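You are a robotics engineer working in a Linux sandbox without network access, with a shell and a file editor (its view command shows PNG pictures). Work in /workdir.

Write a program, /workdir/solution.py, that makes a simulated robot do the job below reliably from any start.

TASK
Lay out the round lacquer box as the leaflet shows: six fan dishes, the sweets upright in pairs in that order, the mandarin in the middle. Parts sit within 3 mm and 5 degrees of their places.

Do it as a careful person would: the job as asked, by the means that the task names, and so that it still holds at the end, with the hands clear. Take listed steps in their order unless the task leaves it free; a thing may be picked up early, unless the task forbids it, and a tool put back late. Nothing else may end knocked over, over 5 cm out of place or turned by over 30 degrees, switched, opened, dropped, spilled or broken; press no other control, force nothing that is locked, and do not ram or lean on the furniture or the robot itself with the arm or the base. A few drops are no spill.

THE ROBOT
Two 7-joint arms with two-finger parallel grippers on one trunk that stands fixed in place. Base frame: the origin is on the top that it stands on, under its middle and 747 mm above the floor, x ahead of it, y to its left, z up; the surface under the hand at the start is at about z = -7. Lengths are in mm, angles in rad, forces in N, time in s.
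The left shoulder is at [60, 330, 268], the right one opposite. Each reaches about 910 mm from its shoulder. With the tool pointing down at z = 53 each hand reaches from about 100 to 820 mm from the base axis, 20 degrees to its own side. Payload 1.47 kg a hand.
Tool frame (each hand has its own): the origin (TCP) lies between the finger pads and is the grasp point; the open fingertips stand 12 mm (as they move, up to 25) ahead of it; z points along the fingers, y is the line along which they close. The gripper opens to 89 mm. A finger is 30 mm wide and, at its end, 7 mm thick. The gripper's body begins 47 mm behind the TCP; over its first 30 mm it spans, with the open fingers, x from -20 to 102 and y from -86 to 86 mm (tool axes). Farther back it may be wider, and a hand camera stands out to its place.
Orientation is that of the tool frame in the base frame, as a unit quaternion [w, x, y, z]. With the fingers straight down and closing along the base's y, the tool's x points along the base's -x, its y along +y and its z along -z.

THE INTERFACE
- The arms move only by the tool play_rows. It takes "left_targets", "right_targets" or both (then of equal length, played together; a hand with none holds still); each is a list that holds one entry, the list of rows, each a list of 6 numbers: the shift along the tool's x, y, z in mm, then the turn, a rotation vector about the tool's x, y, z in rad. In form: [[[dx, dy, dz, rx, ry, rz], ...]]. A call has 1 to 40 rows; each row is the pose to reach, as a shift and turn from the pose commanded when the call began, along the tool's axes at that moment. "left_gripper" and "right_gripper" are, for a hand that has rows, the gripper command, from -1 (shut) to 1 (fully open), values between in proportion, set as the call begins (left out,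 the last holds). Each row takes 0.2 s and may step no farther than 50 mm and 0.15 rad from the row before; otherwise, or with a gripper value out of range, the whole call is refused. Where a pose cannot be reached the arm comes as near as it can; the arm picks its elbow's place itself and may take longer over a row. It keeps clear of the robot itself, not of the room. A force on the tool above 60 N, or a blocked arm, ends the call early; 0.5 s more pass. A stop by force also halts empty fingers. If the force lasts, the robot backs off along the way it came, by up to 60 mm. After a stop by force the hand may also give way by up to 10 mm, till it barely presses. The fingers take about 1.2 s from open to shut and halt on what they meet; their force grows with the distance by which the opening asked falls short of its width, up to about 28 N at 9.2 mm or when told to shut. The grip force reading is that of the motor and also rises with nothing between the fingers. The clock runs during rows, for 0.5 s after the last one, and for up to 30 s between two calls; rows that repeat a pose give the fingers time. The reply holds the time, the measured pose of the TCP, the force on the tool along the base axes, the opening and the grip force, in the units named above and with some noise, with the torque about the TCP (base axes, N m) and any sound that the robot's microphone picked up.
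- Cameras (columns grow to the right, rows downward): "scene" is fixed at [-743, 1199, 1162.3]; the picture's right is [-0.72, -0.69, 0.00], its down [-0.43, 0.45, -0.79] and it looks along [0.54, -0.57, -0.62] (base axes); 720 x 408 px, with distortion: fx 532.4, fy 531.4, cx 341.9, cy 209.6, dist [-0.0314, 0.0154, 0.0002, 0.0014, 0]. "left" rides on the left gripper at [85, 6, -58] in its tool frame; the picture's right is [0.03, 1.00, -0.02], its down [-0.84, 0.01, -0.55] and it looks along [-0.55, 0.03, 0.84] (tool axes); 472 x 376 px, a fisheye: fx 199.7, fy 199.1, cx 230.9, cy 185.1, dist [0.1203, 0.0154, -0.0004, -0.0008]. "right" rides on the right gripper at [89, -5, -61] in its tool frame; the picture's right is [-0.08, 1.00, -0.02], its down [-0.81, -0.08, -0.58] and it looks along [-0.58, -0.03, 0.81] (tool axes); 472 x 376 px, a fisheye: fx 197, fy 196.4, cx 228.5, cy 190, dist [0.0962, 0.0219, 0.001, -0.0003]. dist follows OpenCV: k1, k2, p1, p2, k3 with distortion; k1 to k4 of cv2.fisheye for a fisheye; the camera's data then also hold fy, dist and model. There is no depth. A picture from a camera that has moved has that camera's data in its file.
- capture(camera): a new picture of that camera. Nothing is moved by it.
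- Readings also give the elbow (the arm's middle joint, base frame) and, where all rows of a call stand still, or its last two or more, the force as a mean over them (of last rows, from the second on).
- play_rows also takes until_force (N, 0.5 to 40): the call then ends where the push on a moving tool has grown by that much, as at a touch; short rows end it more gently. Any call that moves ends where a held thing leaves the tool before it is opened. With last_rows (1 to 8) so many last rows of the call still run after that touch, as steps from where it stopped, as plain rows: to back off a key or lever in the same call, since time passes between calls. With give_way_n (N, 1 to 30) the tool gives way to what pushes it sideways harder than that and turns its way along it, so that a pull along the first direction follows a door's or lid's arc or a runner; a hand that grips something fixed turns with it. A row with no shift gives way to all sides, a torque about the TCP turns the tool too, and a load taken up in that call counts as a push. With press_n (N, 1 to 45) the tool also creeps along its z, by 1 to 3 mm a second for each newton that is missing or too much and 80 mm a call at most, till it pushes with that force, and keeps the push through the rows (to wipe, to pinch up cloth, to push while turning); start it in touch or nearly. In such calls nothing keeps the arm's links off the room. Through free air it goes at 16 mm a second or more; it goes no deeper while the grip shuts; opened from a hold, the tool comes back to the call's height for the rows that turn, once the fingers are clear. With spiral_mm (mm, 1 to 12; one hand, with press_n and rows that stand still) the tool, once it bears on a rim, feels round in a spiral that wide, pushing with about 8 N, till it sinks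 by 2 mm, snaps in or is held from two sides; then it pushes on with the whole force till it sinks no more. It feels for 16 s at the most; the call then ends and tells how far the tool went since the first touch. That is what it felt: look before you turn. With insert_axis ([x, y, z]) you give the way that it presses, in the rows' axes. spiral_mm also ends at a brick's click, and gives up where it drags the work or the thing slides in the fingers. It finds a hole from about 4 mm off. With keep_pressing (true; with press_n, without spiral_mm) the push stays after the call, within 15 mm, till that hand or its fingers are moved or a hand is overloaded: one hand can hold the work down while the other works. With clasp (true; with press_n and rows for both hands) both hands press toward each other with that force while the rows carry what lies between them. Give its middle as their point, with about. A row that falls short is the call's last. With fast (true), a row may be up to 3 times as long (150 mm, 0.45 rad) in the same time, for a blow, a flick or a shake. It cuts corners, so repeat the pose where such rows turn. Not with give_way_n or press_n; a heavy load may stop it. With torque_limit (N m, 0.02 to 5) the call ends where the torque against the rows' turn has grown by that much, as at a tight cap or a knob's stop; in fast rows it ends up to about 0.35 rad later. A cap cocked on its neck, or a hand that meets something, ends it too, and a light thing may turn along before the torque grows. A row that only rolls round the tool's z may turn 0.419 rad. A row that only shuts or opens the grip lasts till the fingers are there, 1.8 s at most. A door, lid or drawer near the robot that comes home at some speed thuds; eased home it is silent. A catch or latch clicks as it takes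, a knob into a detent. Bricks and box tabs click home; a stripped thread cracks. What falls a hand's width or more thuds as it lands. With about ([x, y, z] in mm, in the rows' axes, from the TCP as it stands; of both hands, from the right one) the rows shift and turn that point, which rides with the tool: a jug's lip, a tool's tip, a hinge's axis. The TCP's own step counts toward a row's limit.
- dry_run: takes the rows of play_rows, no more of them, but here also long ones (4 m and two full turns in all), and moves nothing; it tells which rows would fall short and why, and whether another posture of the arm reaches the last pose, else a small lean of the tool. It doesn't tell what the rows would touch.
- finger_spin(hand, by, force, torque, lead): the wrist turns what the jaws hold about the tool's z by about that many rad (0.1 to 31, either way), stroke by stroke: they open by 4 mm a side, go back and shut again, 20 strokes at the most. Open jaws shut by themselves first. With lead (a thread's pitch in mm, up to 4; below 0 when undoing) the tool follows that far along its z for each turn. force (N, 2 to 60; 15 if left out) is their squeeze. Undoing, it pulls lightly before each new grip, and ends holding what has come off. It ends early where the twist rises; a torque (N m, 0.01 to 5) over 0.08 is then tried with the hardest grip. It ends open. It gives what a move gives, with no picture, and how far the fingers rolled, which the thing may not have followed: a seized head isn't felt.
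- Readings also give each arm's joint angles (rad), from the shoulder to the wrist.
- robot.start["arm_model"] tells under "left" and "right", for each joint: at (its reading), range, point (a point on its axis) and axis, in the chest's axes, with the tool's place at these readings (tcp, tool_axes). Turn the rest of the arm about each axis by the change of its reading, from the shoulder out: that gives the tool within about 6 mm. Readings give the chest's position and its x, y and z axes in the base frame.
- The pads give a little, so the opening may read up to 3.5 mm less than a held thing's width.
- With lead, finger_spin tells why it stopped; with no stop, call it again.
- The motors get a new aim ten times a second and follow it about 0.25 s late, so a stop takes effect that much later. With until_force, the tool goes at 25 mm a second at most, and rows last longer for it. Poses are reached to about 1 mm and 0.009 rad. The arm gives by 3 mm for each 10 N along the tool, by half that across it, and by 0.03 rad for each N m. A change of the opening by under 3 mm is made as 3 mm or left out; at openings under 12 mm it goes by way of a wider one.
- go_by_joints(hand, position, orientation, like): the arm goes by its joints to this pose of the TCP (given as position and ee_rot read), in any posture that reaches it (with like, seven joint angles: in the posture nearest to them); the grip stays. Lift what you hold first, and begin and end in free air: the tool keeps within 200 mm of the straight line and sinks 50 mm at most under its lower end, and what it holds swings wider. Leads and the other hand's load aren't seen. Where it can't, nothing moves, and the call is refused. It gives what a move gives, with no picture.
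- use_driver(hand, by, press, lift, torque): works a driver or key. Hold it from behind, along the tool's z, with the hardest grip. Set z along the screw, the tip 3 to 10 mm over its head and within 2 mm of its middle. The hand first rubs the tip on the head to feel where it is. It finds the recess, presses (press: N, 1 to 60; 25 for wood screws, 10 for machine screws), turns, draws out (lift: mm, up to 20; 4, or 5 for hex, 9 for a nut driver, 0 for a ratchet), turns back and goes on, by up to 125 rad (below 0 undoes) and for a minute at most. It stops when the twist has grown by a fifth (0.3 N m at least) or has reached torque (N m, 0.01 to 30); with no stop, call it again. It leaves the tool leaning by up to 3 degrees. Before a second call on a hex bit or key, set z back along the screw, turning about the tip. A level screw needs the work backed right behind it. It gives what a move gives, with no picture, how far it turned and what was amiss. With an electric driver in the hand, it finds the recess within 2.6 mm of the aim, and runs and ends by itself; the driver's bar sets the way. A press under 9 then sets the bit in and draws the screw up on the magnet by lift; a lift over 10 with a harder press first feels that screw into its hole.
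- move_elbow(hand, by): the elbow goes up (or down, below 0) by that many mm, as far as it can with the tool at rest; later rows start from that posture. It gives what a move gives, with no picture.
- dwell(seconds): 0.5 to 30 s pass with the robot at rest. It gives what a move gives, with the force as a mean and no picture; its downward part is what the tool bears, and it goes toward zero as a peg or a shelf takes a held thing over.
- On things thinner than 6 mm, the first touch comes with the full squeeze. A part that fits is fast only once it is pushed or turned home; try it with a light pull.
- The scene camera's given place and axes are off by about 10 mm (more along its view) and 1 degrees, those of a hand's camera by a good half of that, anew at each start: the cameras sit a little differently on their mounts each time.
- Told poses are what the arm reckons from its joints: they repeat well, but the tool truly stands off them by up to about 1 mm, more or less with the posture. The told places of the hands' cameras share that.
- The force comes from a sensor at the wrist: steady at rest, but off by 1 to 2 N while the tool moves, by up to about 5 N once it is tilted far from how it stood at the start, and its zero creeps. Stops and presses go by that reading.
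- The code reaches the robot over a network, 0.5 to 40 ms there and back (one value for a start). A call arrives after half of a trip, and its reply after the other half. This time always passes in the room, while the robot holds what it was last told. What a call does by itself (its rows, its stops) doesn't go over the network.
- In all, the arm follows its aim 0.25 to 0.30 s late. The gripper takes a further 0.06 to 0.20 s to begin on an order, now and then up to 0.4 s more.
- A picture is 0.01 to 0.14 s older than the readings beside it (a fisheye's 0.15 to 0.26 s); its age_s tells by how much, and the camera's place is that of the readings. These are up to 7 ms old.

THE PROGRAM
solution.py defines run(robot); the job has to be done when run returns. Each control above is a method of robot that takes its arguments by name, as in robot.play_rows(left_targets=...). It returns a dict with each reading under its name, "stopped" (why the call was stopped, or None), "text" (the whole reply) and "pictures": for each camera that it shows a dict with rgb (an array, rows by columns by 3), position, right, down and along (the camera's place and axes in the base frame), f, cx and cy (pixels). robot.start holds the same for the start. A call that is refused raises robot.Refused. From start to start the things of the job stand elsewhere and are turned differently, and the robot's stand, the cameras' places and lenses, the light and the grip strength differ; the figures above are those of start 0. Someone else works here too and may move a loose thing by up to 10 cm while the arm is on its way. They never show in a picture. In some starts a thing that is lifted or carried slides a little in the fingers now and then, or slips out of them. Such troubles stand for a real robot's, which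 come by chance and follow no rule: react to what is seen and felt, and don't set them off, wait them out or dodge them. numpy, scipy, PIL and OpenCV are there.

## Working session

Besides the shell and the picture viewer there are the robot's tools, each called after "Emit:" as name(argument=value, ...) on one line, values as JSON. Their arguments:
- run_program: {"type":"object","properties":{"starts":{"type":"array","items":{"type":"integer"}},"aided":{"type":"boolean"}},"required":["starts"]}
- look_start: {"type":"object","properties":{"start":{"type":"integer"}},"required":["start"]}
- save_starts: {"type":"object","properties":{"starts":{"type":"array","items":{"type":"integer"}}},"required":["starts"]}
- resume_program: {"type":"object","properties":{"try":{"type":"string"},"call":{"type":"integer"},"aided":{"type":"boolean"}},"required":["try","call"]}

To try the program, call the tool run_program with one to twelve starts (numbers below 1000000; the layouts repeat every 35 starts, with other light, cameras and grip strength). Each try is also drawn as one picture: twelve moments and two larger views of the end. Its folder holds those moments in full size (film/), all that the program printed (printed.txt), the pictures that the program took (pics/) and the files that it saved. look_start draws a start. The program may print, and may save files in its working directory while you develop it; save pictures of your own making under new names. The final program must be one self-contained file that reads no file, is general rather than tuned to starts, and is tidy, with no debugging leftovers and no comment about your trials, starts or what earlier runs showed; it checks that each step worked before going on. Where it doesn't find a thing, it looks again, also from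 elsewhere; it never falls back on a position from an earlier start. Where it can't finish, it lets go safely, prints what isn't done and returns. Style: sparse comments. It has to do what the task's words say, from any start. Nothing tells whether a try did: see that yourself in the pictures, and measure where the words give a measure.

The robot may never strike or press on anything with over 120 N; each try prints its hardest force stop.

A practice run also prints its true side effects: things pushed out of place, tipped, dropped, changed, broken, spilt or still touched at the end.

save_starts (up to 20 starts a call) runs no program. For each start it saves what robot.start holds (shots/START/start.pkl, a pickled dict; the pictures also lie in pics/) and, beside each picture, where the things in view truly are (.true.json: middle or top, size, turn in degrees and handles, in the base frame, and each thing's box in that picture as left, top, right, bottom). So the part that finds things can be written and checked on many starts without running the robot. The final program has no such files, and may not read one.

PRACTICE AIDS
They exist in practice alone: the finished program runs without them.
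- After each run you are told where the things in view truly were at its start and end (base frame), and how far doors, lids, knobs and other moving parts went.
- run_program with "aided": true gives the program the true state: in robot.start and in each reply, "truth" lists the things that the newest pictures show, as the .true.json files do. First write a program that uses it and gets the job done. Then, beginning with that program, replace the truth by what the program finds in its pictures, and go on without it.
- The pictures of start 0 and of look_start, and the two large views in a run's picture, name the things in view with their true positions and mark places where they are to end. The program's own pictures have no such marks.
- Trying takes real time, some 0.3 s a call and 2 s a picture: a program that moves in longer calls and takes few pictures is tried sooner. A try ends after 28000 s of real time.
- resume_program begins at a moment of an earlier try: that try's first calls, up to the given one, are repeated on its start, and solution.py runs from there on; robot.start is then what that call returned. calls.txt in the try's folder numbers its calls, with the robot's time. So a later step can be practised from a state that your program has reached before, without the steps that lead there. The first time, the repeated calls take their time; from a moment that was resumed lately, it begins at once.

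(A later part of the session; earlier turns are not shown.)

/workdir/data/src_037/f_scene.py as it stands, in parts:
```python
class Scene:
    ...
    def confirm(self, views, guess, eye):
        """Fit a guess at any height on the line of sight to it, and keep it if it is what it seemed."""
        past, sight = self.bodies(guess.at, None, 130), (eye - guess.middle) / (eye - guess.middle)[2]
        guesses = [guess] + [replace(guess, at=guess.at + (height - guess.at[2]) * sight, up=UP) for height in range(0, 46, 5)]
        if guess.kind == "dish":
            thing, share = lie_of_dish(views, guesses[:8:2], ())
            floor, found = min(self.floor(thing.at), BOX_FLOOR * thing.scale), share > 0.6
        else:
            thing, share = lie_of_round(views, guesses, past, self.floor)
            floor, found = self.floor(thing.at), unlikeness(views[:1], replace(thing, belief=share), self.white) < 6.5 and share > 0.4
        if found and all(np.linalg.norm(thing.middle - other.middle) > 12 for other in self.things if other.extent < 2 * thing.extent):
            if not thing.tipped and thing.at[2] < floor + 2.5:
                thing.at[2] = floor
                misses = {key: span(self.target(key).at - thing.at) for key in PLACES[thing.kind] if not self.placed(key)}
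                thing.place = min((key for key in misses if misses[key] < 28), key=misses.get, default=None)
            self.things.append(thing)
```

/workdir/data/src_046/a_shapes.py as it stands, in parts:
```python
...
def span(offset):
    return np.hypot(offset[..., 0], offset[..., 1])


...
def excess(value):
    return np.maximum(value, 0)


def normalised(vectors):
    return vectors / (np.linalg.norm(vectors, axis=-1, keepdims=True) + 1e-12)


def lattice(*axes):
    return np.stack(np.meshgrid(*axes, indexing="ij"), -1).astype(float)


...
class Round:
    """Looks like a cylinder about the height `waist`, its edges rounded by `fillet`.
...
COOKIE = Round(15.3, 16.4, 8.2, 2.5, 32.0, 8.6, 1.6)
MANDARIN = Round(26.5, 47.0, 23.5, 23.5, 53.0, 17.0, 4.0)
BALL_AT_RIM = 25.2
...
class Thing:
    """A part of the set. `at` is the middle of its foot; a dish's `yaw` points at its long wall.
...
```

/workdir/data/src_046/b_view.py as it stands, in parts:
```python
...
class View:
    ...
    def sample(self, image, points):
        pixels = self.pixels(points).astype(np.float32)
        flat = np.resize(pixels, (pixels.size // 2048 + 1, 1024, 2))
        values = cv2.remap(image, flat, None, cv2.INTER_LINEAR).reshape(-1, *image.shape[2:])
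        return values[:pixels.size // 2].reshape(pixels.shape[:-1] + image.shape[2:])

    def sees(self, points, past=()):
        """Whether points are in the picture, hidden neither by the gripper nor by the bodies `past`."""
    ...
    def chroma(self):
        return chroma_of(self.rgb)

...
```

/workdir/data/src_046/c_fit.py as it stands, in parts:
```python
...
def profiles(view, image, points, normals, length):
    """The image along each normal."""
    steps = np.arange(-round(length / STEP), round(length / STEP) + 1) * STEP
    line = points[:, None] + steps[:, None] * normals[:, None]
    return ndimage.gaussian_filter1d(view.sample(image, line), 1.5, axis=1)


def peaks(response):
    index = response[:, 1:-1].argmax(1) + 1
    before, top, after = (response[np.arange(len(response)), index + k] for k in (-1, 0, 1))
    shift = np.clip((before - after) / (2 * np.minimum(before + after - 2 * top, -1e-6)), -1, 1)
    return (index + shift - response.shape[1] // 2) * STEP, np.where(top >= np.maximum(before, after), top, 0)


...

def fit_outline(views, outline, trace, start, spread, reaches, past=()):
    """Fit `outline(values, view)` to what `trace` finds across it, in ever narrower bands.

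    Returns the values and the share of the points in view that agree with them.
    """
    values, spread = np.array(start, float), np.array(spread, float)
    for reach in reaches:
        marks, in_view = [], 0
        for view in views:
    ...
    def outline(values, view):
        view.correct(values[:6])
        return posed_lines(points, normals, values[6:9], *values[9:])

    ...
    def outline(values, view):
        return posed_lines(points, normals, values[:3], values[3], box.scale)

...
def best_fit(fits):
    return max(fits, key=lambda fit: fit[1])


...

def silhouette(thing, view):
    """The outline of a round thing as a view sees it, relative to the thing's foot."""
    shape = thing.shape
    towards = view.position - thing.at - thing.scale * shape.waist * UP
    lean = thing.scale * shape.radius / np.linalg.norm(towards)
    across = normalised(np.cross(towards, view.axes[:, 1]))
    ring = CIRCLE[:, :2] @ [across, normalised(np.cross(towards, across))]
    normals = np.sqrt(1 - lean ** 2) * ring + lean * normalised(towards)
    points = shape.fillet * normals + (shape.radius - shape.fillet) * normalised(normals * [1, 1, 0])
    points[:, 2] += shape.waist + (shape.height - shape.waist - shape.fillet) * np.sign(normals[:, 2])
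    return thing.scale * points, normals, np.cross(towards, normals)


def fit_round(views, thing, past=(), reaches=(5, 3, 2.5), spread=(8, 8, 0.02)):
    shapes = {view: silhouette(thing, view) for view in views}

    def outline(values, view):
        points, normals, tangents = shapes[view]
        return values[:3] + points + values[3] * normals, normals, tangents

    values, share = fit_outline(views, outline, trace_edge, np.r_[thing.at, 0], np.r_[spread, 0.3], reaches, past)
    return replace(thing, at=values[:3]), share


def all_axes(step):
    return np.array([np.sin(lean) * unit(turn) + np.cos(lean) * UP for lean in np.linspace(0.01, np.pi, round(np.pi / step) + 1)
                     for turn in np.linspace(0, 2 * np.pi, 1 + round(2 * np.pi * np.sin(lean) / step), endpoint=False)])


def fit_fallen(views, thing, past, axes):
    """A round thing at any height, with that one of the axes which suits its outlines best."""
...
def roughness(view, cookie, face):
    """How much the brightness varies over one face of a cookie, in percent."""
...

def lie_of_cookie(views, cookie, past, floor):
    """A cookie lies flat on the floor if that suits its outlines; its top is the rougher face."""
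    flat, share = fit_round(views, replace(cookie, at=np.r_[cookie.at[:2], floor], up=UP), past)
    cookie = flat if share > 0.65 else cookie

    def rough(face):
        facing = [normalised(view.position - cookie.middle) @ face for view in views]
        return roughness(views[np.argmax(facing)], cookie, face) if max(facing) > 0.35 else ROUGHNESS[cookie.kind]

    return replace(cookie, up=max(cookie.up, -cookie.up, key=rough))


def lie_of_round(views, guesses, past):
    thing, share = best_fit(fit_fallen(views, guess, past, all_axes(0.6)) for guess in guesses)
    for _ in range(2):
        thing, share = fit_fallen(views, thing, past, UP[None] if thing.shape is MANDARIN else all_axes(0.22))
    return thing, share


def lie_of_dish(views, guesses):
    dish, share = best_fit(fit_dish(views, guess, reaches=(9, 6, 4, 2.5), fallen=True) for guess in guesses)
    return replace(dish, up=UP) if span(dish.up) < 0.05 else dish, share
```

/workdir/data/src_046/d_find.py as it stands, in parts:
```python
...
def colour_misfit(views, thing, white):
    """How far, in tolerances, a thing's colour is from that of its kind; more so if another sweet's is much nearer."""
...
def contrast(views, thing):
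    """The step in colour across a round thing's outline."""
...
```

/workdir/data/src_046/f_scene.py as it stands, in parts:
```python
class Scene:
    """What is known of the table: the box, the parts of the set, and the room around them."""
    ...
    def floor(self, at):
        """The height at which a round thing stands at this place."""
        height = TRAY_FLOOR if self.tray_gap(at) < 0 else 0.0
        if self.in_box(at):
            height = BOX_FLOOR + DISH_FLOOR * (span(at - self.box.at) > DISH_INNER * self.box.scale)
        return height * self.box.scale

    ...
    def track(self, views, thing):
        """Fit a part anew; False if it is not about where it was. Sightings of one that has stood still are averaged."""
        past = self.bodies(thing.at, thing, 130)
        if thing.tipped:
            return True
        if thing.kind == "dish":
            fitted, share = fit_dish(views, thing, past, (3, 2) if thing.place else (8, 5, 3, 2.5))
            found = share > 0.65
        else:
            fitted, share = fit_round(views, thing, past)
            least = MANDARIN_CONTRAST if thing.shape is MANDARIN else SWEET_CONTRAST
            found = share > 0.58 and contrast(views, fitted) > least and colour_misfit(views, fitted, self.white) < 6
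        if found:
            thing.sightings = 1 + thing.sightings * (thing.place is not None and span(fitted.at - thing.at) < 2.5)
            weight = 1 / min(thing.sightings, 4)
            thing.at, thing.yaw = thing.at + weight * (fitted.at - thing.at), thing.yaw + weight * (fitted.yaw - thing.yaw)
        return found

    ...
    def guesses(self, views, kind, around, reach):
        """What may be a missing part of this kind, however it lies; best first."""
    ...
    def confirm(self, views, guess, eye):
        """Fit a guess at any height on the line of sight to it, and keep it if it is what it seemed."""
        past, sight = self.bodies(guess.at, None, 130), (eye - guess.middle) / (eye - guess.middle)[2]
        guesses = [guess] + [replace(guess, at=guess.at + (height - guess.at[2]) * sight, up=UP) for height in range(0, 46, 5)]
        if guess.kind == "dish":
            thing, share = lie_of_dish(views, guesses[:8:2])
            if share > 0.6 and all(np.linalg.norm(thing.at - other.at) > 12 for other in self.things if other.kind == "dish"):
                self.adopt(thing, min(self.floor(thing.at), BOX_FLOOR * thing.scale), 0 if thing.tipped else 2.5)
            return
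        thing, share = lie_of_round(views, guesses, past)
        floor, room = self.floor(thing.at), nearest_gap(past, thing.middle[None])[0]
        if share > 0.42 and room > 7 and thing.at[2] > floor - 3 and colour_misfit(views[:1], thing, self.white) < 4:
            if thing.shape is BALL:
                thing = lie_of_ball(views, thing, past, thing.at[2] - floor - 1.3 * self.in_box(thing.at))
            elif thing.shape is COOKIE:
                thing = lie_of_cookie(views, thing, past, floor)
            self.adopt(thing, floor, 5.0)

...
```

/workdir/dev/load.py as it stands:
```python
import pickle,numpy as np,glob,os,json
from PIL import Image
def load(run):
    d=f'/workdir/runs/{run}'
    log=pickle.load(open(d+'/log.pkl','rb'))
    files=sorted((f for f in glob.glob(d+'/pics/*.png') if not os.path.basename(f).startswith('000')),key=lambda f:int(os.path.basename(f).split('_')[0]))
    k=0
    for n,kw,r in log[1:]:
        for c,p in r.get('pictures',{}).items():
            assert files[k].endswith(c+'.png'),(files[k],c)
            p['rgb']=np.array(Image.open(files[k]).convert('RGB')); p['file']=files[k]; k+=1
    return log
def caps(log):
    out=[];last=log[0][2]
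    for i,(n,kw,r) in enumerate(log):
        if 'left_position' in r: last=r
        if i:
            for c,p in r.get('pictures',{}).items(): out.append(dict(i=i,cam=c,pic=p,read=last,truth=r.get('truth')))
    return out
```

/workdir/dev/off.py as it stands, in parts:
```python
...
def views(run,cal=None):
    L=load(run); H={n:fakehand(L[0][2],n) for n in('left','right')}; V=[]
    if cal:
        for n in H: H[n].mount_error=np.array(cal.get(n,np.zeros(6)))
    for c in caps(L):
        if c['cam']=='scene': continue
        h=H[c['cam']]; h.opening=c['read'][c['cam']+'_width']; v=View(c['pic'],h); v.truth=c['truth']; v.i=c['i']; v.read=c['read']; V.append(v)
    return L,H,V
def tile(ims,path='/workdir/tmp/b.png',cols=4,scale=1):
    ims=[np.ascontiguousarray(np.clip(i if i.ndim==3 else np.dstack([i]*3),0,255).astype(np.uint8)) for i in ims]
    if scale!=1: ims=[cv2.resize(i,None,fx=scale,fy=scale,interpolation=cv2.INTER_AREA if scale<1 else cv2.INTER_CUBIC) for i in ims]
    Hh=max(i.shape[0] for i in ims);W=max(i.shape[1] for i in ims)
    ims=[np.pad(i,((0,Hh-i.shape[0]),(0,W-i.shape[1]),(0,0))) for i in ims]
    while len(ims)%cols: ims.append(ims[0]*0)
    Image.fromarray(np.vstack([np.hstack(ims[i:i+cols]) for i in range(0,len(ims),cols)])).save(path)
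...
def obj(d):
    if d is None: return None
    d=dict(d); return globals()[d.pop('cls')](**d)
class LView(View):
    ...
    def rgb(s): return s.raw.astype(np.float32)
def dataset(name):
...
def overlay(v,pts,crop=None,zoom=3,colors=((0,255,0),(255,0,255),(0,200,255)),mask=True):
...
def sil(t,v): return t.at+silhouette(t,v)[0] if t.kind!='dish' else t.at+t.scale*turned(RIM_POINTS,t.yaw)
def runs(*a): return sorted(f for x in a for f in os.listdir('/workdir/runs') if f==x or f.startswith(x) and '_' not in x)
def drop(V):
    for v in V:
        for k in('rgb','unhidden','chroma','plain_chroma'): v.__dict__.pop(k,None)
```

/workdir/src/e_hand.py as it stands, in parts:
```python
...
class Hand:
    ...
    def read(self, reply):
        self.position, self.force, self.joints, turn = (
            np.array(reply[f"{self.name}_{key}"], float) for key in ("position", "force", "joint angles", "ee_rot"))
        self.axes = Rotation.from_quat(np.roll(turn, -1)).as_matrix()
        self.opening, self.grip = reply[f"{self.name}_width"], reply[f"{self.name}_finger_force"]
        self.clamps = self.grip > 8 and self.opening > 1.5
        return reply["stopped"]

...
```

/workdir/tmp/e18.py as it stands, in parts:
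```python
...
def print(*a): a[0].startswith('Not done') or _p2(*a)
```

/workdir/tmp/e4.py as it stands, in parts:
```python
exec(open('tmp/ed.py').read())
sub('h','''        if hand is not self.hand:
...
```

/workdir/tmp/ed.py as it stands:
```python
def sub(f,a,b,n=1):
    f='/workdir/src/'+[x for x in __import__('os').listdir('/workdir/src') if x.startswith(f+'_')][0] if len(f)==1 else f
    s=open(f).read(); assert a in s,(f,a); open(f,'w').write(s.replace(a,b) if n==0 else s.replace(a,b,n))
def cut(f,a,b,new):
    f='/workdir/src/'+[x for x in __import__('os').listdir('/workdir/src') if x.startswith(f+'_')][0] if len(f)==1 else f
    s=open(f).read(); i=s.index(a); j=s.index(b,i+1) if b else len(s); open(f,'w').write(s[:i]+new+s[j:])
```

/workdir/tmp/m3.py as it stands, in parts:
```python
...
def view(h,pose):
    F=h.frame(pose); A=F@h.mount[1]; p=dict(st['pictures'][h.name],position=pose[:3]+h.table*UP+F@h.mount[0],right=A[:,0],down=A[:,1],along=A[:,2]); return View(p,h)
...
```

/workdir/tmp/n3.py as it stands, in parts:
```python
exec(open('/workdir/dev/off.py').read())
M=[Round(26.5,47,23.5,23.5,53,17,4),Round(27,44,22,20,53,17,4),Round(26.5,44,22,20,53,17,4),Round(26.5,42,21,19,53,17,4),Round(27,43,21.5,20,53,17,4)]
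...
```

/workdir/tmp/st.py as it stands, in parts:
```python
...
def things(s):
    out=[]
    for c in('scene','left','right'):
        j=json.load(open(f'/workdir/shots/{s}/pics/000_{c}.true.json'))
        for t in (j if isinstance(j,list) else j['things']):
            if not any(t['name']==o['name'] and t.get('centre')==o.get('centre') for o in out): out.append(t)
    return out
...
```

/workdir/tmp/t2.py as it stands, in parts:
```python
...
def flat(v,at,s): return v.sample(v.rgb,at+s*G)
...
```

```bash
cd /workdir && W=150 ./nt 048_start244 770 830; echo ...; W=140 ./nt 048_start244 830 1700 | grep -E "CONFIRM|GUESS|PRINT|PLAN|detect" | head -60
```

```text
770/p105 held False
771/p105 lower 0.14 [-0.2 -0.5 -0.4] None
773/p105 lower 3.34 [0.1 -0.5 -0.6] stop4
776/p105 grip 35.22 35.10 0.00
781/p106 box True 0.90 E[-0.2 -0.7 -1.4] 0.3deg
781/p106 track dish True 1.00 E[-0.3 -0.7 -1.] 0.4deg
781/p106 track rose True 0.93 0.93 0.36 E[-0.3 1.1 -0.8]
781/p106 track almon True 0.86 1.74 0.33 E[-1.4 -1.1 -0.8]
781/p106 track almon True 0.78 3.00 0.33 
781/p106 MISS almon (4, -1) True [-2.5 2.3] 
784/p106 straighten [0.5 -0.6 -0. 2.4 -0. 1.1 0.]
785/p106 PUSH almon right 0.14 [271.3 -418. 51.9 5.8 0.] (4, -1) [270.6 -414.1 51.9 5.8 0.] [0. 0. -40.5] 13.00
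789/p107 box True 0.90 E[-0.5 -0.6 -1.5] 0.3deg
789/p107 track dish True 1.00 E[-0.6 -0.7 -1.1] 0.5deg
789/p107 track rose True 0.88 1.41 0.32 E[-0.4 1.1 -0.9]
789/p107 track almon True 0.64 1.86 0.19 E[-1.9 -1.9 -0.9]
789/p107 track almon True 0.92 2.04 0.13 
789/p107 MISS almon (4, -1) True [-2.4 2.] 
792/p107 lower 1.25 [-1. -0.1 1.3] stop4
798/p108 box True 0.90 E[-0.3 -0.8 -1.3] 0.3deg
798/p108 track dish True 1.00 E[-0.5 -1. -0.8] 0.4deg
798/p108 track rose True 0.88 1.36 0.30 E[0.1 0.9 -0.6]
798/p108 track almon True 0.62 1.86 0.20 E[-1.7 -2.5 -0.6]
798/p108 track almon True 0.93 1.93 0.15 
798/p108 MISS almon (4, -1) True [0.6 -1.3] 
799/p108 PUSH almon right 0.33 [254.6 -453. 52.1 5.3 0.] (4, 1) [253.6 -451.1 52.1 5.3 0.] [0. 0. -40.5] 13.00
802/p109 box True 0.93 E[-0.3 -0. -1.8] 0.4deg
802/p109 track dish True 1.00 E[-0.5 -0.3 -1.4] 0.5deg
802/p109 track almon True 0.81 1.96 0.13 
802/p109 track almon True 0.80 1.87 0.10 E[-2.2 -2.1 -1.2]
802/p109 MISS almon (4, 1) True [-0.5 1.6] E[-2.2 -2.1 -1.2]
805/p109 lower 3.75 [-0.1 -0.5 0.] stop3
805/p109 PRINT Trying again: the fingers met something beside the almond cookie
813/p111 box True 0.88 E[-1.3 0.4 -0.8] 0.2deg
813/p111 track dish True 1.00 E[-1.1 1.1 -0.4] 0.4deg
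813/p111 track dish True 0.99 E[-0.5 -0.7 -0.4] 0.5deg
813/p111 track dish True 0.98 E[-0. -0.1 -0.4] 0.7deg
813/p111 track dish True 1.00 E[-0.7 0.7 -0.4] -0.0deg
813/p111 track dish True 0.90 E[-1.5 -0.5 -0.4] 0.5deg
813/p111 track cocoa True 0.88 0.83 0.67 E[-0.4 0.9 -0.2]
813/p111 track cocoa True 0.91 0.74 0.66 E[-0.3 1. -0.2]
813/p111 track sesam True 0.78 1.11 0.51 E[0.9 -0.6 -0.2]
813/p111 track sesam True 0.85 1.14 0.46 E[-0.8 -1.3 -0.2]
813/p111 track green True 0.83 1.31 0.29 E[0.2 -0.5 -0.2]
813/p111 track green True 0.82 1.27 0.36 E[0.4 1.7 -0.2]
813/p111 track rose True 0.92 1.28 0.29 E[-2.1 1.7 -0.2]
813/p111 track rose True 0.94 1.34 0.26 E[-0.3 2. -0.2]
813/p111 track almon True 0.84 0.89 0.09 
813/p111 track dish True 0.94 E[-1.4 0.2 -0.4] 0.5deg
813/p111 GUESS almon [341.7 -468. -1.7] ['[430.5 -403.8 12.6]0.58', '[274.5 -565.9 12.6]0.52', '[246.1 -443.1 12.6]0.57', '[221. -498.8 12.6]0.47']
830/p116 CONFIRM almon False [424.4 -406.4 1.7] None lean116 s0.25 2.19 true None
...
830/p116 CONFIRM almon False [424.4 -406.4 1.7] None lean116 s0.25 2.19 true None
846/p121 CONFIRM almon False [272.9 -564.5 2.8] None lean65 s0.42 2.19 true None
865/p126 CONFIRM almon False [255. -449.1 27.] None lean1 s0.38 2.19 true (0, array([1. , -0.9, -14.5]))
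872/p128 GUESS almon [289.8 -740.5 0.] ['[348.8 -578.1 12.6]0.86', '[391.3 -651.3 4.4]0.38', '[181.1 -647.2 4.4]0.50', '[164.7 -810.6 4.4]0.
887/p133 CONFIRM almon False [347.9 -580.9 19.5] None lean65 s0.32 2.79 true None
903/p138 CONFIRM almon False [392.8 -651.9 5.9] None lean77 s0.28 2.79 true None
919/p143 CONFIRM almon False [186. -646.6 2.1] None lean13 s0.29 2.79 true None
951/p155 detect dish (array([340.7, -467.6, -0.6]), 650) unseen a []
951/p155 detect mandarin (array([340.7, -467.6, -0.6]), 650) unseen a ['m1.00[310.9 -925.3 -0.]']
956/p156 PRINT Trying again: the box is not where it was
975/p160 GUESS almon [289.8 -740.5 0.] ['[412.3 -672. 4.4]0.56', '[394.9 -835.4 4.4]0.58', '[146.5 -722.9 4.4]0.51', '[167.5 -647.6 4.4]0.39
993/p165 CONFIRM almon False [413.8 -670.5 8.] None lean129 s0.31 3.15 true None
1009/p170 CONFIRM almon False [401.7 -834.7 2.1] None lean52 s0.38 3.15 true None
1025/p175 CONFIRM almon False [144.9 -719.7 0.4] None lean65 s0.35 3.15 true None
1035/p178 GUESS almon [341. -468.2 -0.6] ['[335. -405.8 12.6]0.69', '[399.4 -491.1 12.6]0.58', '[430. -404.6 12.6]0.58', '[253.3 -450.9 12.6
1050/p183 CONFIRM almon False [333.8 -403.8 11.2] None lean39 s0.46 2.54 true None
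1066/p188 CONFIRM almon False [399.6 -493.2 12.4] None lean142 s0.39 2.54 true None
1082/p193 CONFIRM almon False [430.7 -404.6 12.6] None lean129 s0.43 2.54 true None
1109/p205 detect dish (array([341.9, -468.6, -1.]), 650) unseen a []
1109/p205 detect mandarin (array([341.9, -468.6, -1.]), 650) unseen a ['m1.00[310.5 -924.6 -0.]']
1120/p208 GUESS almon [341.9 -468.6 -1.] ['[428.5 -405.8 12.6]0.85', '[249.3 -439.1 12.6]0.91', '[348.7 -576.9 12.6]0.92', '[393.6 -435.3 12
1138/p213 CONFIRM almon False [428.6 -403.4 3.8] None lean65 s0.35 2.87 true None
1154/p218 CONFIRM almon False [252.3 -444.5 22.1] None lean77 s0.28 2.87 true (0, array([3.7, -5.5, -9.6]))
1170/p223 CONFIRM almon False [347. -579.6 12.4] None lean116 s0.39 2.87 true None
1188/p226 GUESS almon [289.8 -740.5 0.] ['[350.3 -577.3 12.6]0.89', '[412. -672.3 4.4]0.56', '[393.6 -837.1 4.4]0.62', '[164.1 -811.4 4.4]0.
1203/p231 CONFIRM almon False [353.8 -575.1 6.2] None lean103 s0.38 2.78 true None
1219/p236 CONFIRM almon False [414.4 -668.9 8.4] None lean129 s0.32 2.78 true None
1235/p241 CONFIRM almon False [397.8 -837.1 5.5] None lean52 s0.39 2.78 true None
1242/p243 GUESS almon [342.5 -468.6 -0.8] ['[343. -532.6 12.6]0.77', '[399.5 -490.3 12.6]0.53', '[224.6 -503.7 12.6]0.60', '[429.6 -404.6 12
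1257/p248 CONFIRM almon False [342.5 -532. 11.8] None lean154 s0.42 2.43 true None
1277/p253 CONFIRM almon False [400.3 -490. 9.5] None lean39 s0.47 2.43 true None
1293/p258 CONFIRM almon False [220.1 -505.3 6.6] None lean103 s0.46 2.43 true None
1320/p270 detect dish (array([341.3, -468. , -0.6]), 650) unseen a []
1320/p270 detect mandarin (array([341.3, -468. , -0.6]), 650) unseen a ['m1.00[310.9 -924.3 -0.]']
1325/p271 GUESS almon [341.3 -468. -0.6] ['[349.9 -575.5 12.6]0.90', '[329.6 -353. 12.6]0.92', '[391.9 -434.2 12.6]0.95', '[249.6 -437.7 12.
1343/p276 CONFIRM almon False [350.4 -580.5 12.7] None lean90 s0.42 3.11 true None
1359/p281 CONFIRM almon False [325.1 -355.5 2.] None lean90 s0.37 3.11 true None
1375/p286 CONFIRM almon False [391.3 -430.4 8.7] None lean129 s0.41 3.11 true None
1388/p289 GUESS almon [289.8 -740.5 0.] ['[413.3 -673.4 4.4]0.54', '[180.5 -647.9 4.4]0.52', '[391.5 -837.3 4.4]0.58', '[164. -810.9 4.4]0.5
1403/p294 CONFIRM almon False [413.2 -672.6 9.3] None lean39 s0.33 2.82 true None
1419/p299 CONFIRM almon False [180.4 -647.9 5.] None lean142 s0.33 2.82 true None
1435/p304 CONFIRM almon False [396.4 -836. 6.8] None lean142 s0.34 2.82 true None
1447/p307 GUESS almon [342.4 -468.6 -0.8] ['[396.4 -496.8 12.6]0.49', '[429.5 -403.4 12.6]0.56', '[345.8 -531.6 12.6]0.52', '[441. -510.7 12
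1465/p312 CONFIRM almon False [393.4 -497.1 17.3] None lean116 s0.38 4.84 true None
1481/p317 CONFIRM almon False [431. -404.7 12.5] None lean129 s0.48 4.84 true None
1497/p322 CONFIRM almon False [345. -532. 12.9] None lean39 s0.38 4.84 true None
1524/p334 detect dish (array([342.3, -468.2, -0.5]), 650) unseen a []
1524/p334 detect mandarin (array([342.3, -468.2, -0.5]), 650) unseen a ['m1.00[310.4 -924.6 -0.]']
1535/p337 GUESS almon [342.3 -468.2 -0.5] ['[429.9 -407. 12.6]0.93', '[328.4 -353.1 12.6]0.94', '[437.1 -511.3 12.6]0.83', '[352. -575.6 12.
1553/p342 CONFIRM almon False [428.1 -400. 10.5] None lean129 s0.49 2.90 true None
1569/p347 CONFIRM almon False [323.8 -355.5 2.2] None lean90 s0.42 2.90 true None
1585/p352 CONFIRM almon True [436.6 -512.4 21.4] None lean64 s0.48 0.70 true None
1607/p355 GUESS almon [340.6 -468.6 -1.9] ['[399.9 -491.4 12.6]0.58', '[253.3 -451. 12.6]0.74', '[224.7 -502. 12.6]0.50', '[491.8 -372.7 0.]
1622/p360 CONFIRM almon False [396.7 -491. 10.8] None lean90 s0.39 2.27 true None
1638/p365 CONFIRM almon True [255.4 -450.5 12.6] (4, 1) lean0 s0.52 1.73 true (0, array([0.6, 0.5, -0.1]))
1667/p369 PLAN taro right 0.70 [247.1 -662. 40.2 2.6 0.] (5, -1) [264.7 -509.5 47.6 2.8 0.] [8. 0. -35.7] 45.61
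1698/p372 PLAN taro right 0.77 [264.6 -718.8 40.2 2.8 0.] (5, 1) [278.1 -527.9 47.3 3. 0.] [-8. 0. -35.7] 45.61
```

```bash
cd /workdir && cat > tmp/n4.py <<'E'
exec(open('/workdir/dev/off.py').read())
ims=[]
def crop(v,c,r=30):
    g=c+lattice(np.arange(-r,r,.3),np.arange(-r,r,.3),[0])[:,:,0]; return v.sample(v.rgb,g)
D=dataset('048_start244')
for e in D.track:
    if e.was.kind=='almond cookie' and e.was.place==(4,1) and e.n in(106,107,108,109):
        t=replace(e.now,at=np.r_[e.true[0][:2],e.now.at[2]]); ims.append(overlay(e.v[0],[sil(e.now,e.v[0]),sil(t,e.v[0])[::3]],crop=250,zoom=4))
ims.append(ims[0]*0)
for e in D.confirm:
    if e.n in (122,):
        t=replace(e.was,at=np.r_[e.true['centre'][:2],12.6])
        ims+=[overlay(v,[sil(t,v)[::3]],crop=250,zoom=3) for v in e.v]
D=dataset('048_start229')
C=[e for e in D.confirm if e.was.kind=='almond cookie' and e.true]
print([(e.n,e.ok) for e in C])
for e in C[:2]:
    t=replace(e.was,at=np.r_[e.true['centre'][:2],11.4])
    ims+=[overlay(v,[sil(t,v)[::3]],crop=250,zoom=3) for v in e.v]
tile(ims,cols=5)
E
python tmp/n4.py
```

```text
[(195, False), (263, False), (277, False), (316, False), (339, False), (402, False), (466, False), (528, False), (547, False), (609, False), (644, False), (673, False), (718, True)]
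```

View /workdir/tmp/b.png

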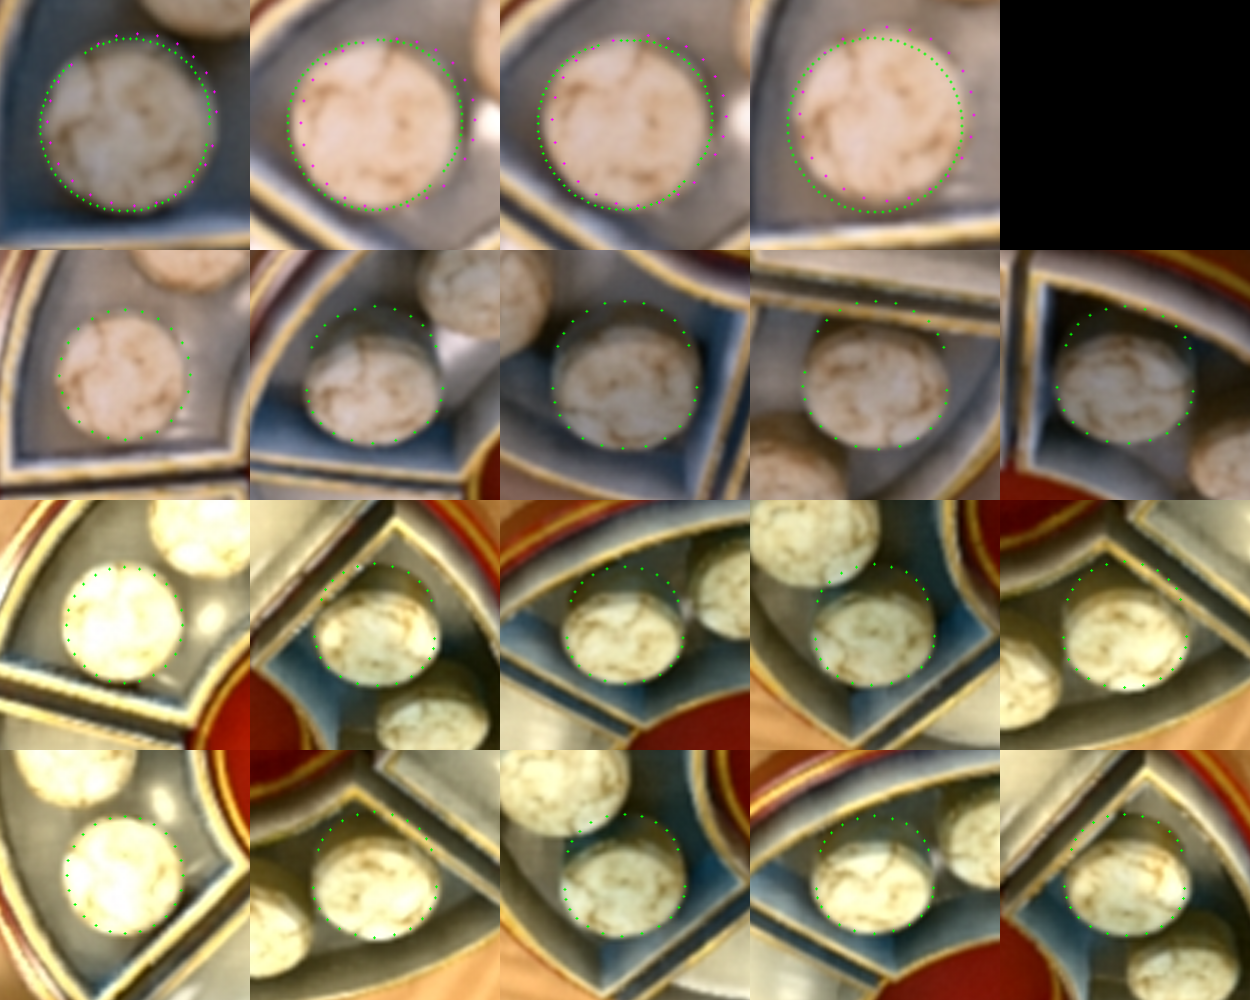

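```bash
cd /workdir && ls runs | cut -d_ -f1 | uniq -c | tr '\n' ' '; nproc; free -g | head -2; cat > tmp/n5.py <<'E'
exec(open('/workdir/dev/off.py').read())
# gather almond tracks with truth into one small file
out=[]
for name in runs(*sys.argv[1:]):
    try: D=dataset(name)
    except Exception as ex: continue
    for e in D.track:
        if e.was.kind=='almond cookie' and e.true and not e.true[2] and span(e.true[0]-e.was.at)<7 and not e.was.tipped:
            B=[b for b in D.box if b.v[0] is e.v[0] and b.true and b.ok]
            inb=span(e.was.at-e.box.at)<120
            N=[o.now.at-o.true[0] for o in D.track if o.v[0] is e.v[0] and o.true and o.ok and o.was.kind!='almond cookie' and span(o.now.at-o.true[0])<5 and span(o.now.at-e.was.at)<90]
            if inb and B: N+= [B[0].now.at-B[0].true[0]]*2
            if not N: continue
            drop(e.v)
            for v in e.v: v.truth=None
            out.append(dict(name=name,n=e.n,v=e.v,was=vars(e.was),past=[dict(vars(p),cls=type(p).__name__) for p in e.past],true=e.true[0]+np.mean(N,0),inb=inb,white=e.white))
for o in out: o['v']=[dict(vars(v)) for v in o['v']]
print(len(out),sum(o['inb'] for o in out)); pickle.dump(out,open('/workdir/tmp/alm.pkl','wb'))
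E
python tmp/n5.py 040 041 042 043 044 046 047 048; ls -la tmp/alm.pkl
```

```text
      1 002       1 004       1 005       1 006       1 007       1 008       1 009       1 010       6 011       1 012       1 013       1 014       3 015      12 016       6 017       1 018       2 019       3 020       4 021       4 022       8 023       4 024      10 025       1 026       1 027       1 028       4 029       2 030       2 031       6 032       3 033      12 034       4 035       4 036       6 037       4 038      12 039       6 040       3 041      12 042      12 043      12 044      12 045      12 046       1 047      12 048 2
               total        used        free      shared  buff/cache   available
Mem:               3           0           1           0           1           3
966 847
-rw-r--r-- 1 agent agent 604619284 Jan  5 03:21 tmp/alm.pkl
```

```bash
cd /workdir && cat > tmp/n6.py <<'E'
exec(open('/workdir/dev/off.py').read())
A=pickle.load(open('/workdir/tmp/alm.pkl','rb'))
def mk(d):
    v=LView.__new__(LView); v.__dict__.update(d); return v
def tracer(W,flank0=2.5):
    def trace(view, points, normals, reach, flank=flank0):
        colours = profiles(view, view.plain_chroma, points, normals, reach + flank)
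        seen = view.sees(points + np.linspace(-1, 1, 5)[:, None, None] * (reach + flank) * normals).all(0)
        k, weights = round(flank / STEP), seen[:, None, None] + 1e-6
        colours, weights = (ndimage.gaussian_filter1d(a, 2, axis=0, mode="wrap") for a in (colours * weights, weights))
        colours = colours / weights * W
        colours -= colours[:, -k:].mean(1, keepdims=True)
        change = colours[:, :k].mean(1, keepdims=True)
        own = (colours * change).sum(2) / ((change ** 2).sum(2) + 1e-9)
        return np.clip((own - 0.35) / 0.3, -0.5, 0.5).sum(1) * STEP, seen, np.linalg.norm(change[:, 0], axis=1) > 0.03
    return trace
def shade(sm=1.0,least=0.02,img='log'):
    def trace(view, points, normals, reach):
        level = profiles(view, view.chroma[...,2] if img=='log' else view.rgb[...,1]/150, points, normals, reach)
        level = ndimage.gaussian_filter1d(level, sm, axis=0, mode="wrap")
        shift, strength = peaks(-np.gradient(level,STEP,axis=1))
        return shift, True, strength>least
    return trace
C0=COOKIE
V=eval(open('/workdir/tmp/n6v.py').read())
R={k:[] for k in V}
for o in A:
    vs=[mk(d) for d in o['v']]
    for k,(shape,tr) in V.items():
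        COOKIE=C0; past=[obj(p) for p in o['past']]; trace_edge=tr
        t=Thing(**o['was'])
        class T2(Thing): shape=shape
        f,s=fit_round(vs,T2(**o['was']),past)
        R[k].append((span(f.at-o['true']),s,o['inb']))
for k,r in R.items():
    r=np.array(r)
    print(f'{k:14}',' | '.join(f'err {np.mean(x[:,0]):.2f} {np.percentile(x[:,0],[90,99,100])} share {np.percentile(x[:,1],[0,1,10,50])}' for x in (r[r[:,2]==1],r[r[:,2]==0])))
pickle.dump(R,open('/workdir/tmp/almR.pkl','wb'))
E
cat > tmp/n6v.py <<'E'
{'now':(C0,tracer([1,1,.2])),'w.5':(C0,tracer([1,1,.5])),'w1':(C0,tracer([1,1,1])),'w1top':(Round(15.3,16.4,13,2.5,32,8.6,1.6),tracer([1,1,1])),'w3top':(Round(15.3,16.4,13,2.5,32,8.6,1.6),tracer([.3,.3,1])),
'shade':(Round(15,16.4,13.8,2.5,32,8.6,1.6),shade()),'shadelin':(Round(14.8,16.4,13.8,2.5,32,8.6,1.6),shade(img='lin'))}
E
time python tmp/n6.py
```

```text
now            err 1.09 [1.94 4.07 6.12] share [0.46 0.58 0.72 0.88] | err 0.86 [1.55 2.86 3.18] share [0.64 0.82 0.88 1.  ]
w.5            err 1.23 [2.3  4.53 6.49] share [0.5  0.58 0.72 0.9 ] | err 1.00 [1.67 3.95 4.12] share [0.5  0.67 0.83 1.  ]
w1             err 1.38 [2.56 4.83 6.5 ] share [0.46 0.57 0.69 0.88] | err 1.22 [2.1  4.16 4.4 ] share [0.42 0.53 0.75 0.92]
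w1top          err 0.93 [1.55 2.55 3.7 ] share [0.49 0.64 0.81 0.93] | err 1.51 [2.72 3.75 3.9 ] share [0.49 0.55 0.67 0.89]
w3top          err 0.96 [1.58 2.5  3.74] share [0.46 0.6  0.79 0.92] | err 1.70 [3.06 3.8  3.83] share [0.47 0.49 0.59 0.79]
shade          err 0.79 [1.31 1.93 2.27] share [0.47 0.63 0.76 0.89] | err 1.32 [2.68 3.58 3.67] share [0.38 0.49 0.58 0.79]
shadelin       err 0.89 [1.49 2.18 2.5 ] share [0.47 0.61 0.74 0.85] | err 1.15 [2.17 2.71 2.87] share [0.43 0.47 0.68 0.83]
real	1m25.030s
user	1m24.304s
sys	0m0.774s
```

```bash
cd /workdir && cat > tmp/n6v.py <<'E'
{f'r{r} w{w} f{f} s{s} l{l}':(Round(r,16.4,w,f,32,8.6,1.6),shade(s,l)) for r,w,f,s,l in [(15,13.8,2.5,2,.02),(14.5,13.8,2.5,2,.02),(14,13.8,2.5,2,.02),(14.5,12,4.3,2,.02),(15,12,4.3,2,.02),(14.5,15,1.3,2,.02),(14.5,13.8,2.5,2,.05),(14.5,13.8,2.5,3,.03)]}
E
time python tmp/n6.py
```

```text
r15 w13.8 f2.5 s2 l0.02 err 0.79 [1.33 1.95 2.37] share [0.58 0.67 0.81 0.92] | err 1.31 [2.64 3.36 3.41] share [0.41 0.53 0.6  0.82]
r14.5 w13.8 f2.5 s2 l0.02 err 0.79 [1.33 1.88 2.37] share [0.57 0.67 0.81 0.92] | err 1.31 [2.64 3.31 3.36] share [0.42 0.52 0.6  0.82]
r14 w13.8 f2.5 s2 l0.02 err 0.79 [1.32 1.87 2.35] share [0.58 0.67 0.8  0.92] | err 1.31 [2.65 3.27 3.31] share [0.41 0.51 0.61 0.82]
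r14.5 w12 f4.3 s2 l0.02 err 0.91 [1.6  2.35 2.68] share [0.58 0.67 0.79 0.92] | err 1.16 [2.26 2.97 3.07] share [0.42 0.51 0.62 0.83]
r15 w12 f4.3 s2 l0.02 err 0.92 [1.61 2.38 3.34] share [0.58 0.67 0.79 0.92] | err 1.17 [2.24 3.07 3.13] share [0.42 0.51 0.61 0.83]
r14.5 w15 f1.3 s2 l0.02 err 0.79 [1.32 1.75 2.16] share [0.58 0.67 0.81 0.92] | err 1.55 [3.03 3.64 3.65] share [0.4  0.51 0.6  0.82]
r14.5 w13.8 f2.5 s2 l0.05 err 0.78 [1.31 1.89 2.37] share [0.6  0.65 0.79 0.9 ] | err 1.50 [2.8  3.8  4.02] share [0.28 0.34 0.45 0.64]
r14.5 w13.8 f2.5 s3 l0.03 err 0.79 [1.33 1.97 2.57] share [0.58 0.7  0.83 0.95] | err 1.37 [2.47 3.57 3.94] share [0.43 0.45 0.56 0.81]
real	1m25.817s
user	1m25.278s
sys	0m0.628s
```

```bash
cd /workdir && cp -r src data/src_048 && cat > tmp/e60.py <<'E'
exec(open('tmp/ed.py').read())
sub('a','MANDARIN = Round(26.5, 47.0, 23.5, 23.5, 53.0, 17.0, 4.0)','COOKIE_TOP = replace(COOKIE, radius=14.7, waist=14.4, fillet=2.0)\nMANDARIN = Round(26.7, 43.0, 21.5, 19.5, 53.0, 17.0, 4.0)')
sub('c','def fit_outline(','''def trace_shade(view, points, normals, reach):
    """Finds where round a closed outline the brightness falls off most steeply."""
    level = ndimage.gaussian_filter1d(profiles(view, view.chroma[..., 2], points, normals, reach), 2, axis=0, mode="wrap")
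    shift, strength = peaks(-np.gradient(level, STEP, axis=1))
    return shift, True, strength > 0.03


def fit_outline(''')
sub('c','''def silhouette(thing, view):
    """The outline of a round thing as a view sees it, relative to the thing's foot."""
    shape = thing.shape
''','''def silhouette(thing, view, shape=None):
    """The outline of a round thing as a view sees it, relative to the thing's foot."""
    shape = shape or thing.shape
''')
sub('c','''    shapes = {view: silhouette(thing, view) for view in views}
''','''    """An upright round thing as fitted to its outline. Of an almond cookie in a dish only the lit top stands out."""
    by_top = thing.kind == "almond cookie" and thing.at[2] > (BOX_FLOOR + 0.5) * thing.scale
    shapes = {view: silhouette(thing, view, COOKIE_TOP if by_top else None) for view in views}
''')
sub('c','''    values, share = fit_outline(views, outline, trace_edge, np.r_[thing.at, 0], np.r_[spread, 0.3], reaches, past)''',
'''    trace = trace_shade if by_top else trace_edge
    values, share = fit_outline(views, outline, trace, np.r_[thing.at, 0], np.r_[spread, 0.3], reaches, past)''')
cut('c','def lie_of_cookie(','def lie_of_dish(','''def lie_of_cookie(views, cookie):
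    """A cookie's top is its rougher face."""
    def rough(face):
        facing = [normalised(view.position - cookie.middle) @ face for view in views]
        return roughness(views[np.argmax(facing)], cookie, face) if max(facing) > 0.35 else ROUGHNESS[cookie.kind]

    return replace(cookie, up=max(cookie.up, -cookie.up, key=rough))


def lie_of_mandarin(views, fruit):
    """A mandarin's top is where its green stem shows, or else underneath."""
    axes, total, weight = all_axes(0.1), 0, 0.3
    for view in views:
        redness = view.sample(view.chroma, fruit.middle + fruit.scale * MANDARIN.waist * axes)[:, 0]
        facing = excess(axes @ normalised(view.position - fruit.middle) - 0.3)
        total, weight = total + facing * excess(np.median(redness[facing > 0]) - redness), weight + facing
    stem = axes[np.argmax(total / weight)] if np.max(total / weight) > 0.12 else -np.sign(fruit.up[2]) * fruit.up
    return replace(fruit, up=UP if stem[2] > 0.9 else stem)


def lie_of_round(views, guesses, past, floor):
    """The best fit from any of the guesses; a cookie lies flat on the floor if that suits its outlines."""
    thing, share = best_fit(fit_fallen(views, guess, past, all_axes(0.6)) for guess in guesses)
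    for _ in range(2):
        thing, share = fit_fallen(views, thing, past, all_axes(0.22))
    flats = [fit_round(views, replace(near, at=np.r_[near.at[:2], floor(near.at)], up=UP), past)
             for near in (thing, guesses[0]) if thing.shape is COOKIE]
    return best_fit([flat for flat in flats if flat[1] > 0.65] or [(thing, share)])


''')
sub('f','lie_of_round(views, guesses, past)','lie_of_round(views, guesses, past, self.floor)')
sub('f','''            elif thing.shape is COOKIE:
                thing = lie_of_cookie(views, thing, past, floor)
''','''            else:
                thing = (lie_of_cookie if thing.shape is COOKIE else lie_of_mandarin)(views, thing)
''')
sub('f','''            least = MANDARIN_CONTRAST if thing.shape is MANDARIN else SWEET_CONTRAST
            found = share > 0.58 and contrast(views, fitted) > least and colour_misfit(views, fitted, self.white) < 6''',
'''            enough, least = (0.72, MANDARIN_CONTRAST) if thing.shape is MANDARIN else (0.58, SWEET_CONTRAST)
            found = share > enough and contrast(views, fitted) > least and colour_misfit(views, fitted, self.white) < 6''')
E
python tmp/e60.py; cat tmp/g2.py | head -20; cat > tmp/n7.py <<'E'
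exec(open('/workdir/dev/off.py').read())
# replay recorded confirms
kinds=sys.argv[1].split(',')
_l=lie_of_round; S={}
def lie_of_round(*a):
    S['l']=_l(*a); return S['l']
for name in runs(*sys.argv[2:]):
    try: D=dataset(name)
    except Exception as ex: continue
    neg=[]
    for e in D.confirm:
        if not any(k in e.was.kind for k in kinds): continue
        s=Scene(); s.box=e.box; s.tray=e.past[0]; s.things=list(e.things); s.white=e.white; n=len(s.things)
        s.confirm(e.v,e.was,e.eye); ok=len(s.things)>n; t=s.things[-1] if ok else S['l'][0]
        if ok or e.ok or e.true: print(name,e.n,e.was.kind[:5],'was',e.ok,'now',ok,t.at,t.place,f'lean{np.degrees(np.arccos(t.up[2])):.0f} s{S["l"][1]:.2f} c{colour_misfit(e.v[:1],t,e.white):.1f} k{contrast(e.v[:1],t):.2f}',e.true and (e.true['tilt'],(np.array(e.true['centre'])-t.middle)[:2]))
        else: neg.append(round(S['l'][1],2))
        drop(e.v)
    if neg: print(name,'neg',len(neg),max(neg))
E
time python tmp/n7.py almond,mandarin 048 | cut -c5-170
```

```text
exec(open('/workdir/dev/off.py').read())
from multiprocessing import Pool
st=pickle.load(open('/workdir/shots/1/start.pkl','rb')); SC=pickle.load(open('/workdir/tmp/scenes.pkl','rb'))
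def scene(k):
    d=SC[k]; S=Scene(); S.box=Box(**d['box']); S.tray=Tray(**d['tray']); S.room=S.first_room=Room.__new__(Room); S.room.field=d['field']; S.first_yaw=S.box.yaw
    S.things=[Thing(**t) for t in d['things'] if t['kind']!='dish']+[S.box.place(key) for key in PLACES['dish']]
    H=[Hand(types.SimpleNamespace(start=st),k) for k in ('right','left')]
    return S,Planner(S,H)
def best(P,t,to_box):
    b=(99,)
    for h in P.hands:
        for g in round_grasps(t,to_box):
            y=np.radians(np.arange(0,360,7.5)); y=y[h.strain(g.poses(h,t.at,y))<14]
            if len(y) and g.cost<b[0]:
                p,o,c=P.picks(h,t,g,y); i=c.argmin(); b=min(b,(c[i]+g.cost,h.name[0],g.tilt,round(p[i,3],1),round(float(h.strain(p[i])),1),round(float(P.risk(h,p[i:i+1],g.width+14)[0]),1),g.cost>tilt_cost(g.tilt)))
    return b
def fm(b): return '%.1f'%b[0]+' '+' '.join(map(str,b[1:]))
def work(k):
    S,P=scene(k); out=[]; gaps=[]
    for kind in SWEETS:
start229 159 almon was False now True [ 134.97 -300.17    0.  ] None lean0 s0.66 c3.7 k0.02 None
start229 195 almon was False now True [256.52 206.59  11.37] (4, 1) lean0 s0.92 c3.0 k0.26 (0, array([ 0.48, -0.59]))
start229 263 almon was False now True [256.52 206.47  11.37] (4, 1) lean0 s0.91 c2.8 k0.24 (0, array([ 0.48, -0.47]))
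start229 277 almon was False now False [256.38 206.32  10.98] None lean0 s0.94 c2.9 k0.26 (0, array([ 0.62, -0.32]))
start229 287 almon was True now False [279.79 231.37  11.24] None lean0 s0.86 c2.4 k0.27 None
start229 316 almon was False now False [256.66 206.58  10.83] None lean0 s0.94 c2.7 k0.26 (0, array([ 0.34, -0.58]))
start229 339 almon was False now False [256.61 206.65  11.25] None lean0 s0.94 c2.7 k0.26 (0, array([ 0.39, -0.65]))
start229 402 almon was False now True [256.54 206.66  11.37] (4, 1) lean0 s0.93 c2.6 k0.25 (0, array([ 0.46, -0.66]))
start229 466 almon was False now True [256.43 206.48  11.37] (4, 1) lean0 s0.94 c2.7 k0.25 (0, array([ 0.57, -0.48]))
start229 476 almon was True now True [404.44 -80.61  11.41] None lean51 s0.45 c1.5 k0.12 None
start229 528 almon was False now False [256.51 206.55  11.11] None lean0 s0.88 c3.4 k0.28 (0, array([ 0.49, -0.55]))
start229 547 almon was False now True [256.33 206.81  11.37] (4, 1) lean0 s0.84 c2.2 k0.27 (0, array([ 0.67, -0.81]))
start229 609 almon was False now True [256.46 206.22  11.37] (4, 1) lean0 s0.92 c2.2 k0.28 (0, array([ 0.54, -0.22]))
start229 644 almon was False now True [256.56 206.48  11.37] (4, 1) lean0 s0.85 c2.8 k0.28 (0, array([ 0.44, -0.48]))
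start229 673 almon was False now True [256.53 206.62  11.37] (4, 1) lean0 s0.94 c2.4 k0.27 (0, array([ 0.47, -0.62]))
start229 718 almon was True now False [256.41 206.39  10.84] None lean0 s0.91 c2.3 k0.30 (0, array([ 0.59, -0.39]))
start229 807 almon was True now True [280.81 231.5   11.37] (4, -1) lean0 s0.86 c2.5 k0.26 None
start229 820 almon was True now True [280.43 232.    11.37] (4, -1) lean0 s0.88 c2.2 k0.27 None
start229 neg 72 0.52
start244 122 almon was False now True [ 254.27 -449.34   12.65] (4, 1) lean0 s0.86 c1.9 k0.11 (0, array([ 1.73, -0.66]))
start244 214 almon was False now True [ 255.81 -450.45   12.65] (4, 1) lean0 s0.71 c1.9 k0.21 (0, array([0.19, 0.45]))
start244 348 almon was True now True [ 436.6  -512.43   21.4 ] None lean64 s0.48 c0.7 k0.15 None
start244 361 almon was True now True [ 255.59 -450.13   12.65] (4, 1) lean0 s0.80 c2.0 k0.29 (0, array([0.41, 0.13]))
start244 381 manda was False now True [ 346.84 -478.61   14.07] None lean64 s0.53 c1.0 k0.92 None
start244 431 manda was False now True [ 347.09 -478.62   14.07] None lean64 s0.55 c0.8 k0.61 None
start244 452 manda was False now True [ 345.04 -480.09   14.07] None lean64 s0.47 c0.5 k0.74 None
start244 476 manda was False now True [ 346.9  -478.62   14.07] None lean64 s0.53 c0.6 k0.66 None
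start244 496 manda was True now True [ 184.91 -556.43    5.64] None lean64 s0.69 c0.6 k0.78 None
start244 505 manda was True now True [ 184.67 -556.49    5.64] None lean64 s0.67 c0.6 k0.75 None
start244 516 manda was True now True [ 184.91 -556.75    5.64] None lean64 s0.68 c0.6 k0.74 None
start244 525 manda was True now True [ 184.86 -556.91    5.74] None lean70 s0.67 c0.6 k0.72 None
start244 534 manda was True now True [ 184.84 -556.74    5.64] None lean64 s0.68 c0.6 k0.86 None
start244 545 manda was True now True [ 184.91 -556.91    5.74] None lean70 s0.66 c0.6 k0.66 None
start244 554 manda was True now True [ 184.66 -556.99    5.74] None lean70 s0.69 c0.6 k0.74 None
start244 563 manda was True now True [ 184.85 -557.02    5.74] None lean70 s0.69 c0.6 k0.74 None
start244 572 manda was True now True [ 184.89 -556.85    5.64] None lean64 s0.68 c0.6 k0.69 None
start244 583 manda was True now True [ 188.08 -551.18    5.64] None lean64 s0.68 c0.6 k0.84 None
start244 594 manda was True now True [ 185.27 -549.41    5.64] None lean64 s0.68 c0.6 k0.77 None
start244 605 manda was True now True [ 186.53 -549.1     5.74] None lean70 s0.67 c0.5 k0.78 None
start244 614 manda was True now True [ 186.46 -548.83    5.64] None lean64 s0.65 c0.6 k0.68 None
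start244 625 manda was True now True [ 186.82 -548.82    5.64] None lean64 s0.68 c0.6 k0.76 None
start244 neg 38 0.49
real	1m28.996s
user	1m27.884s
sys	0m0.935s
```

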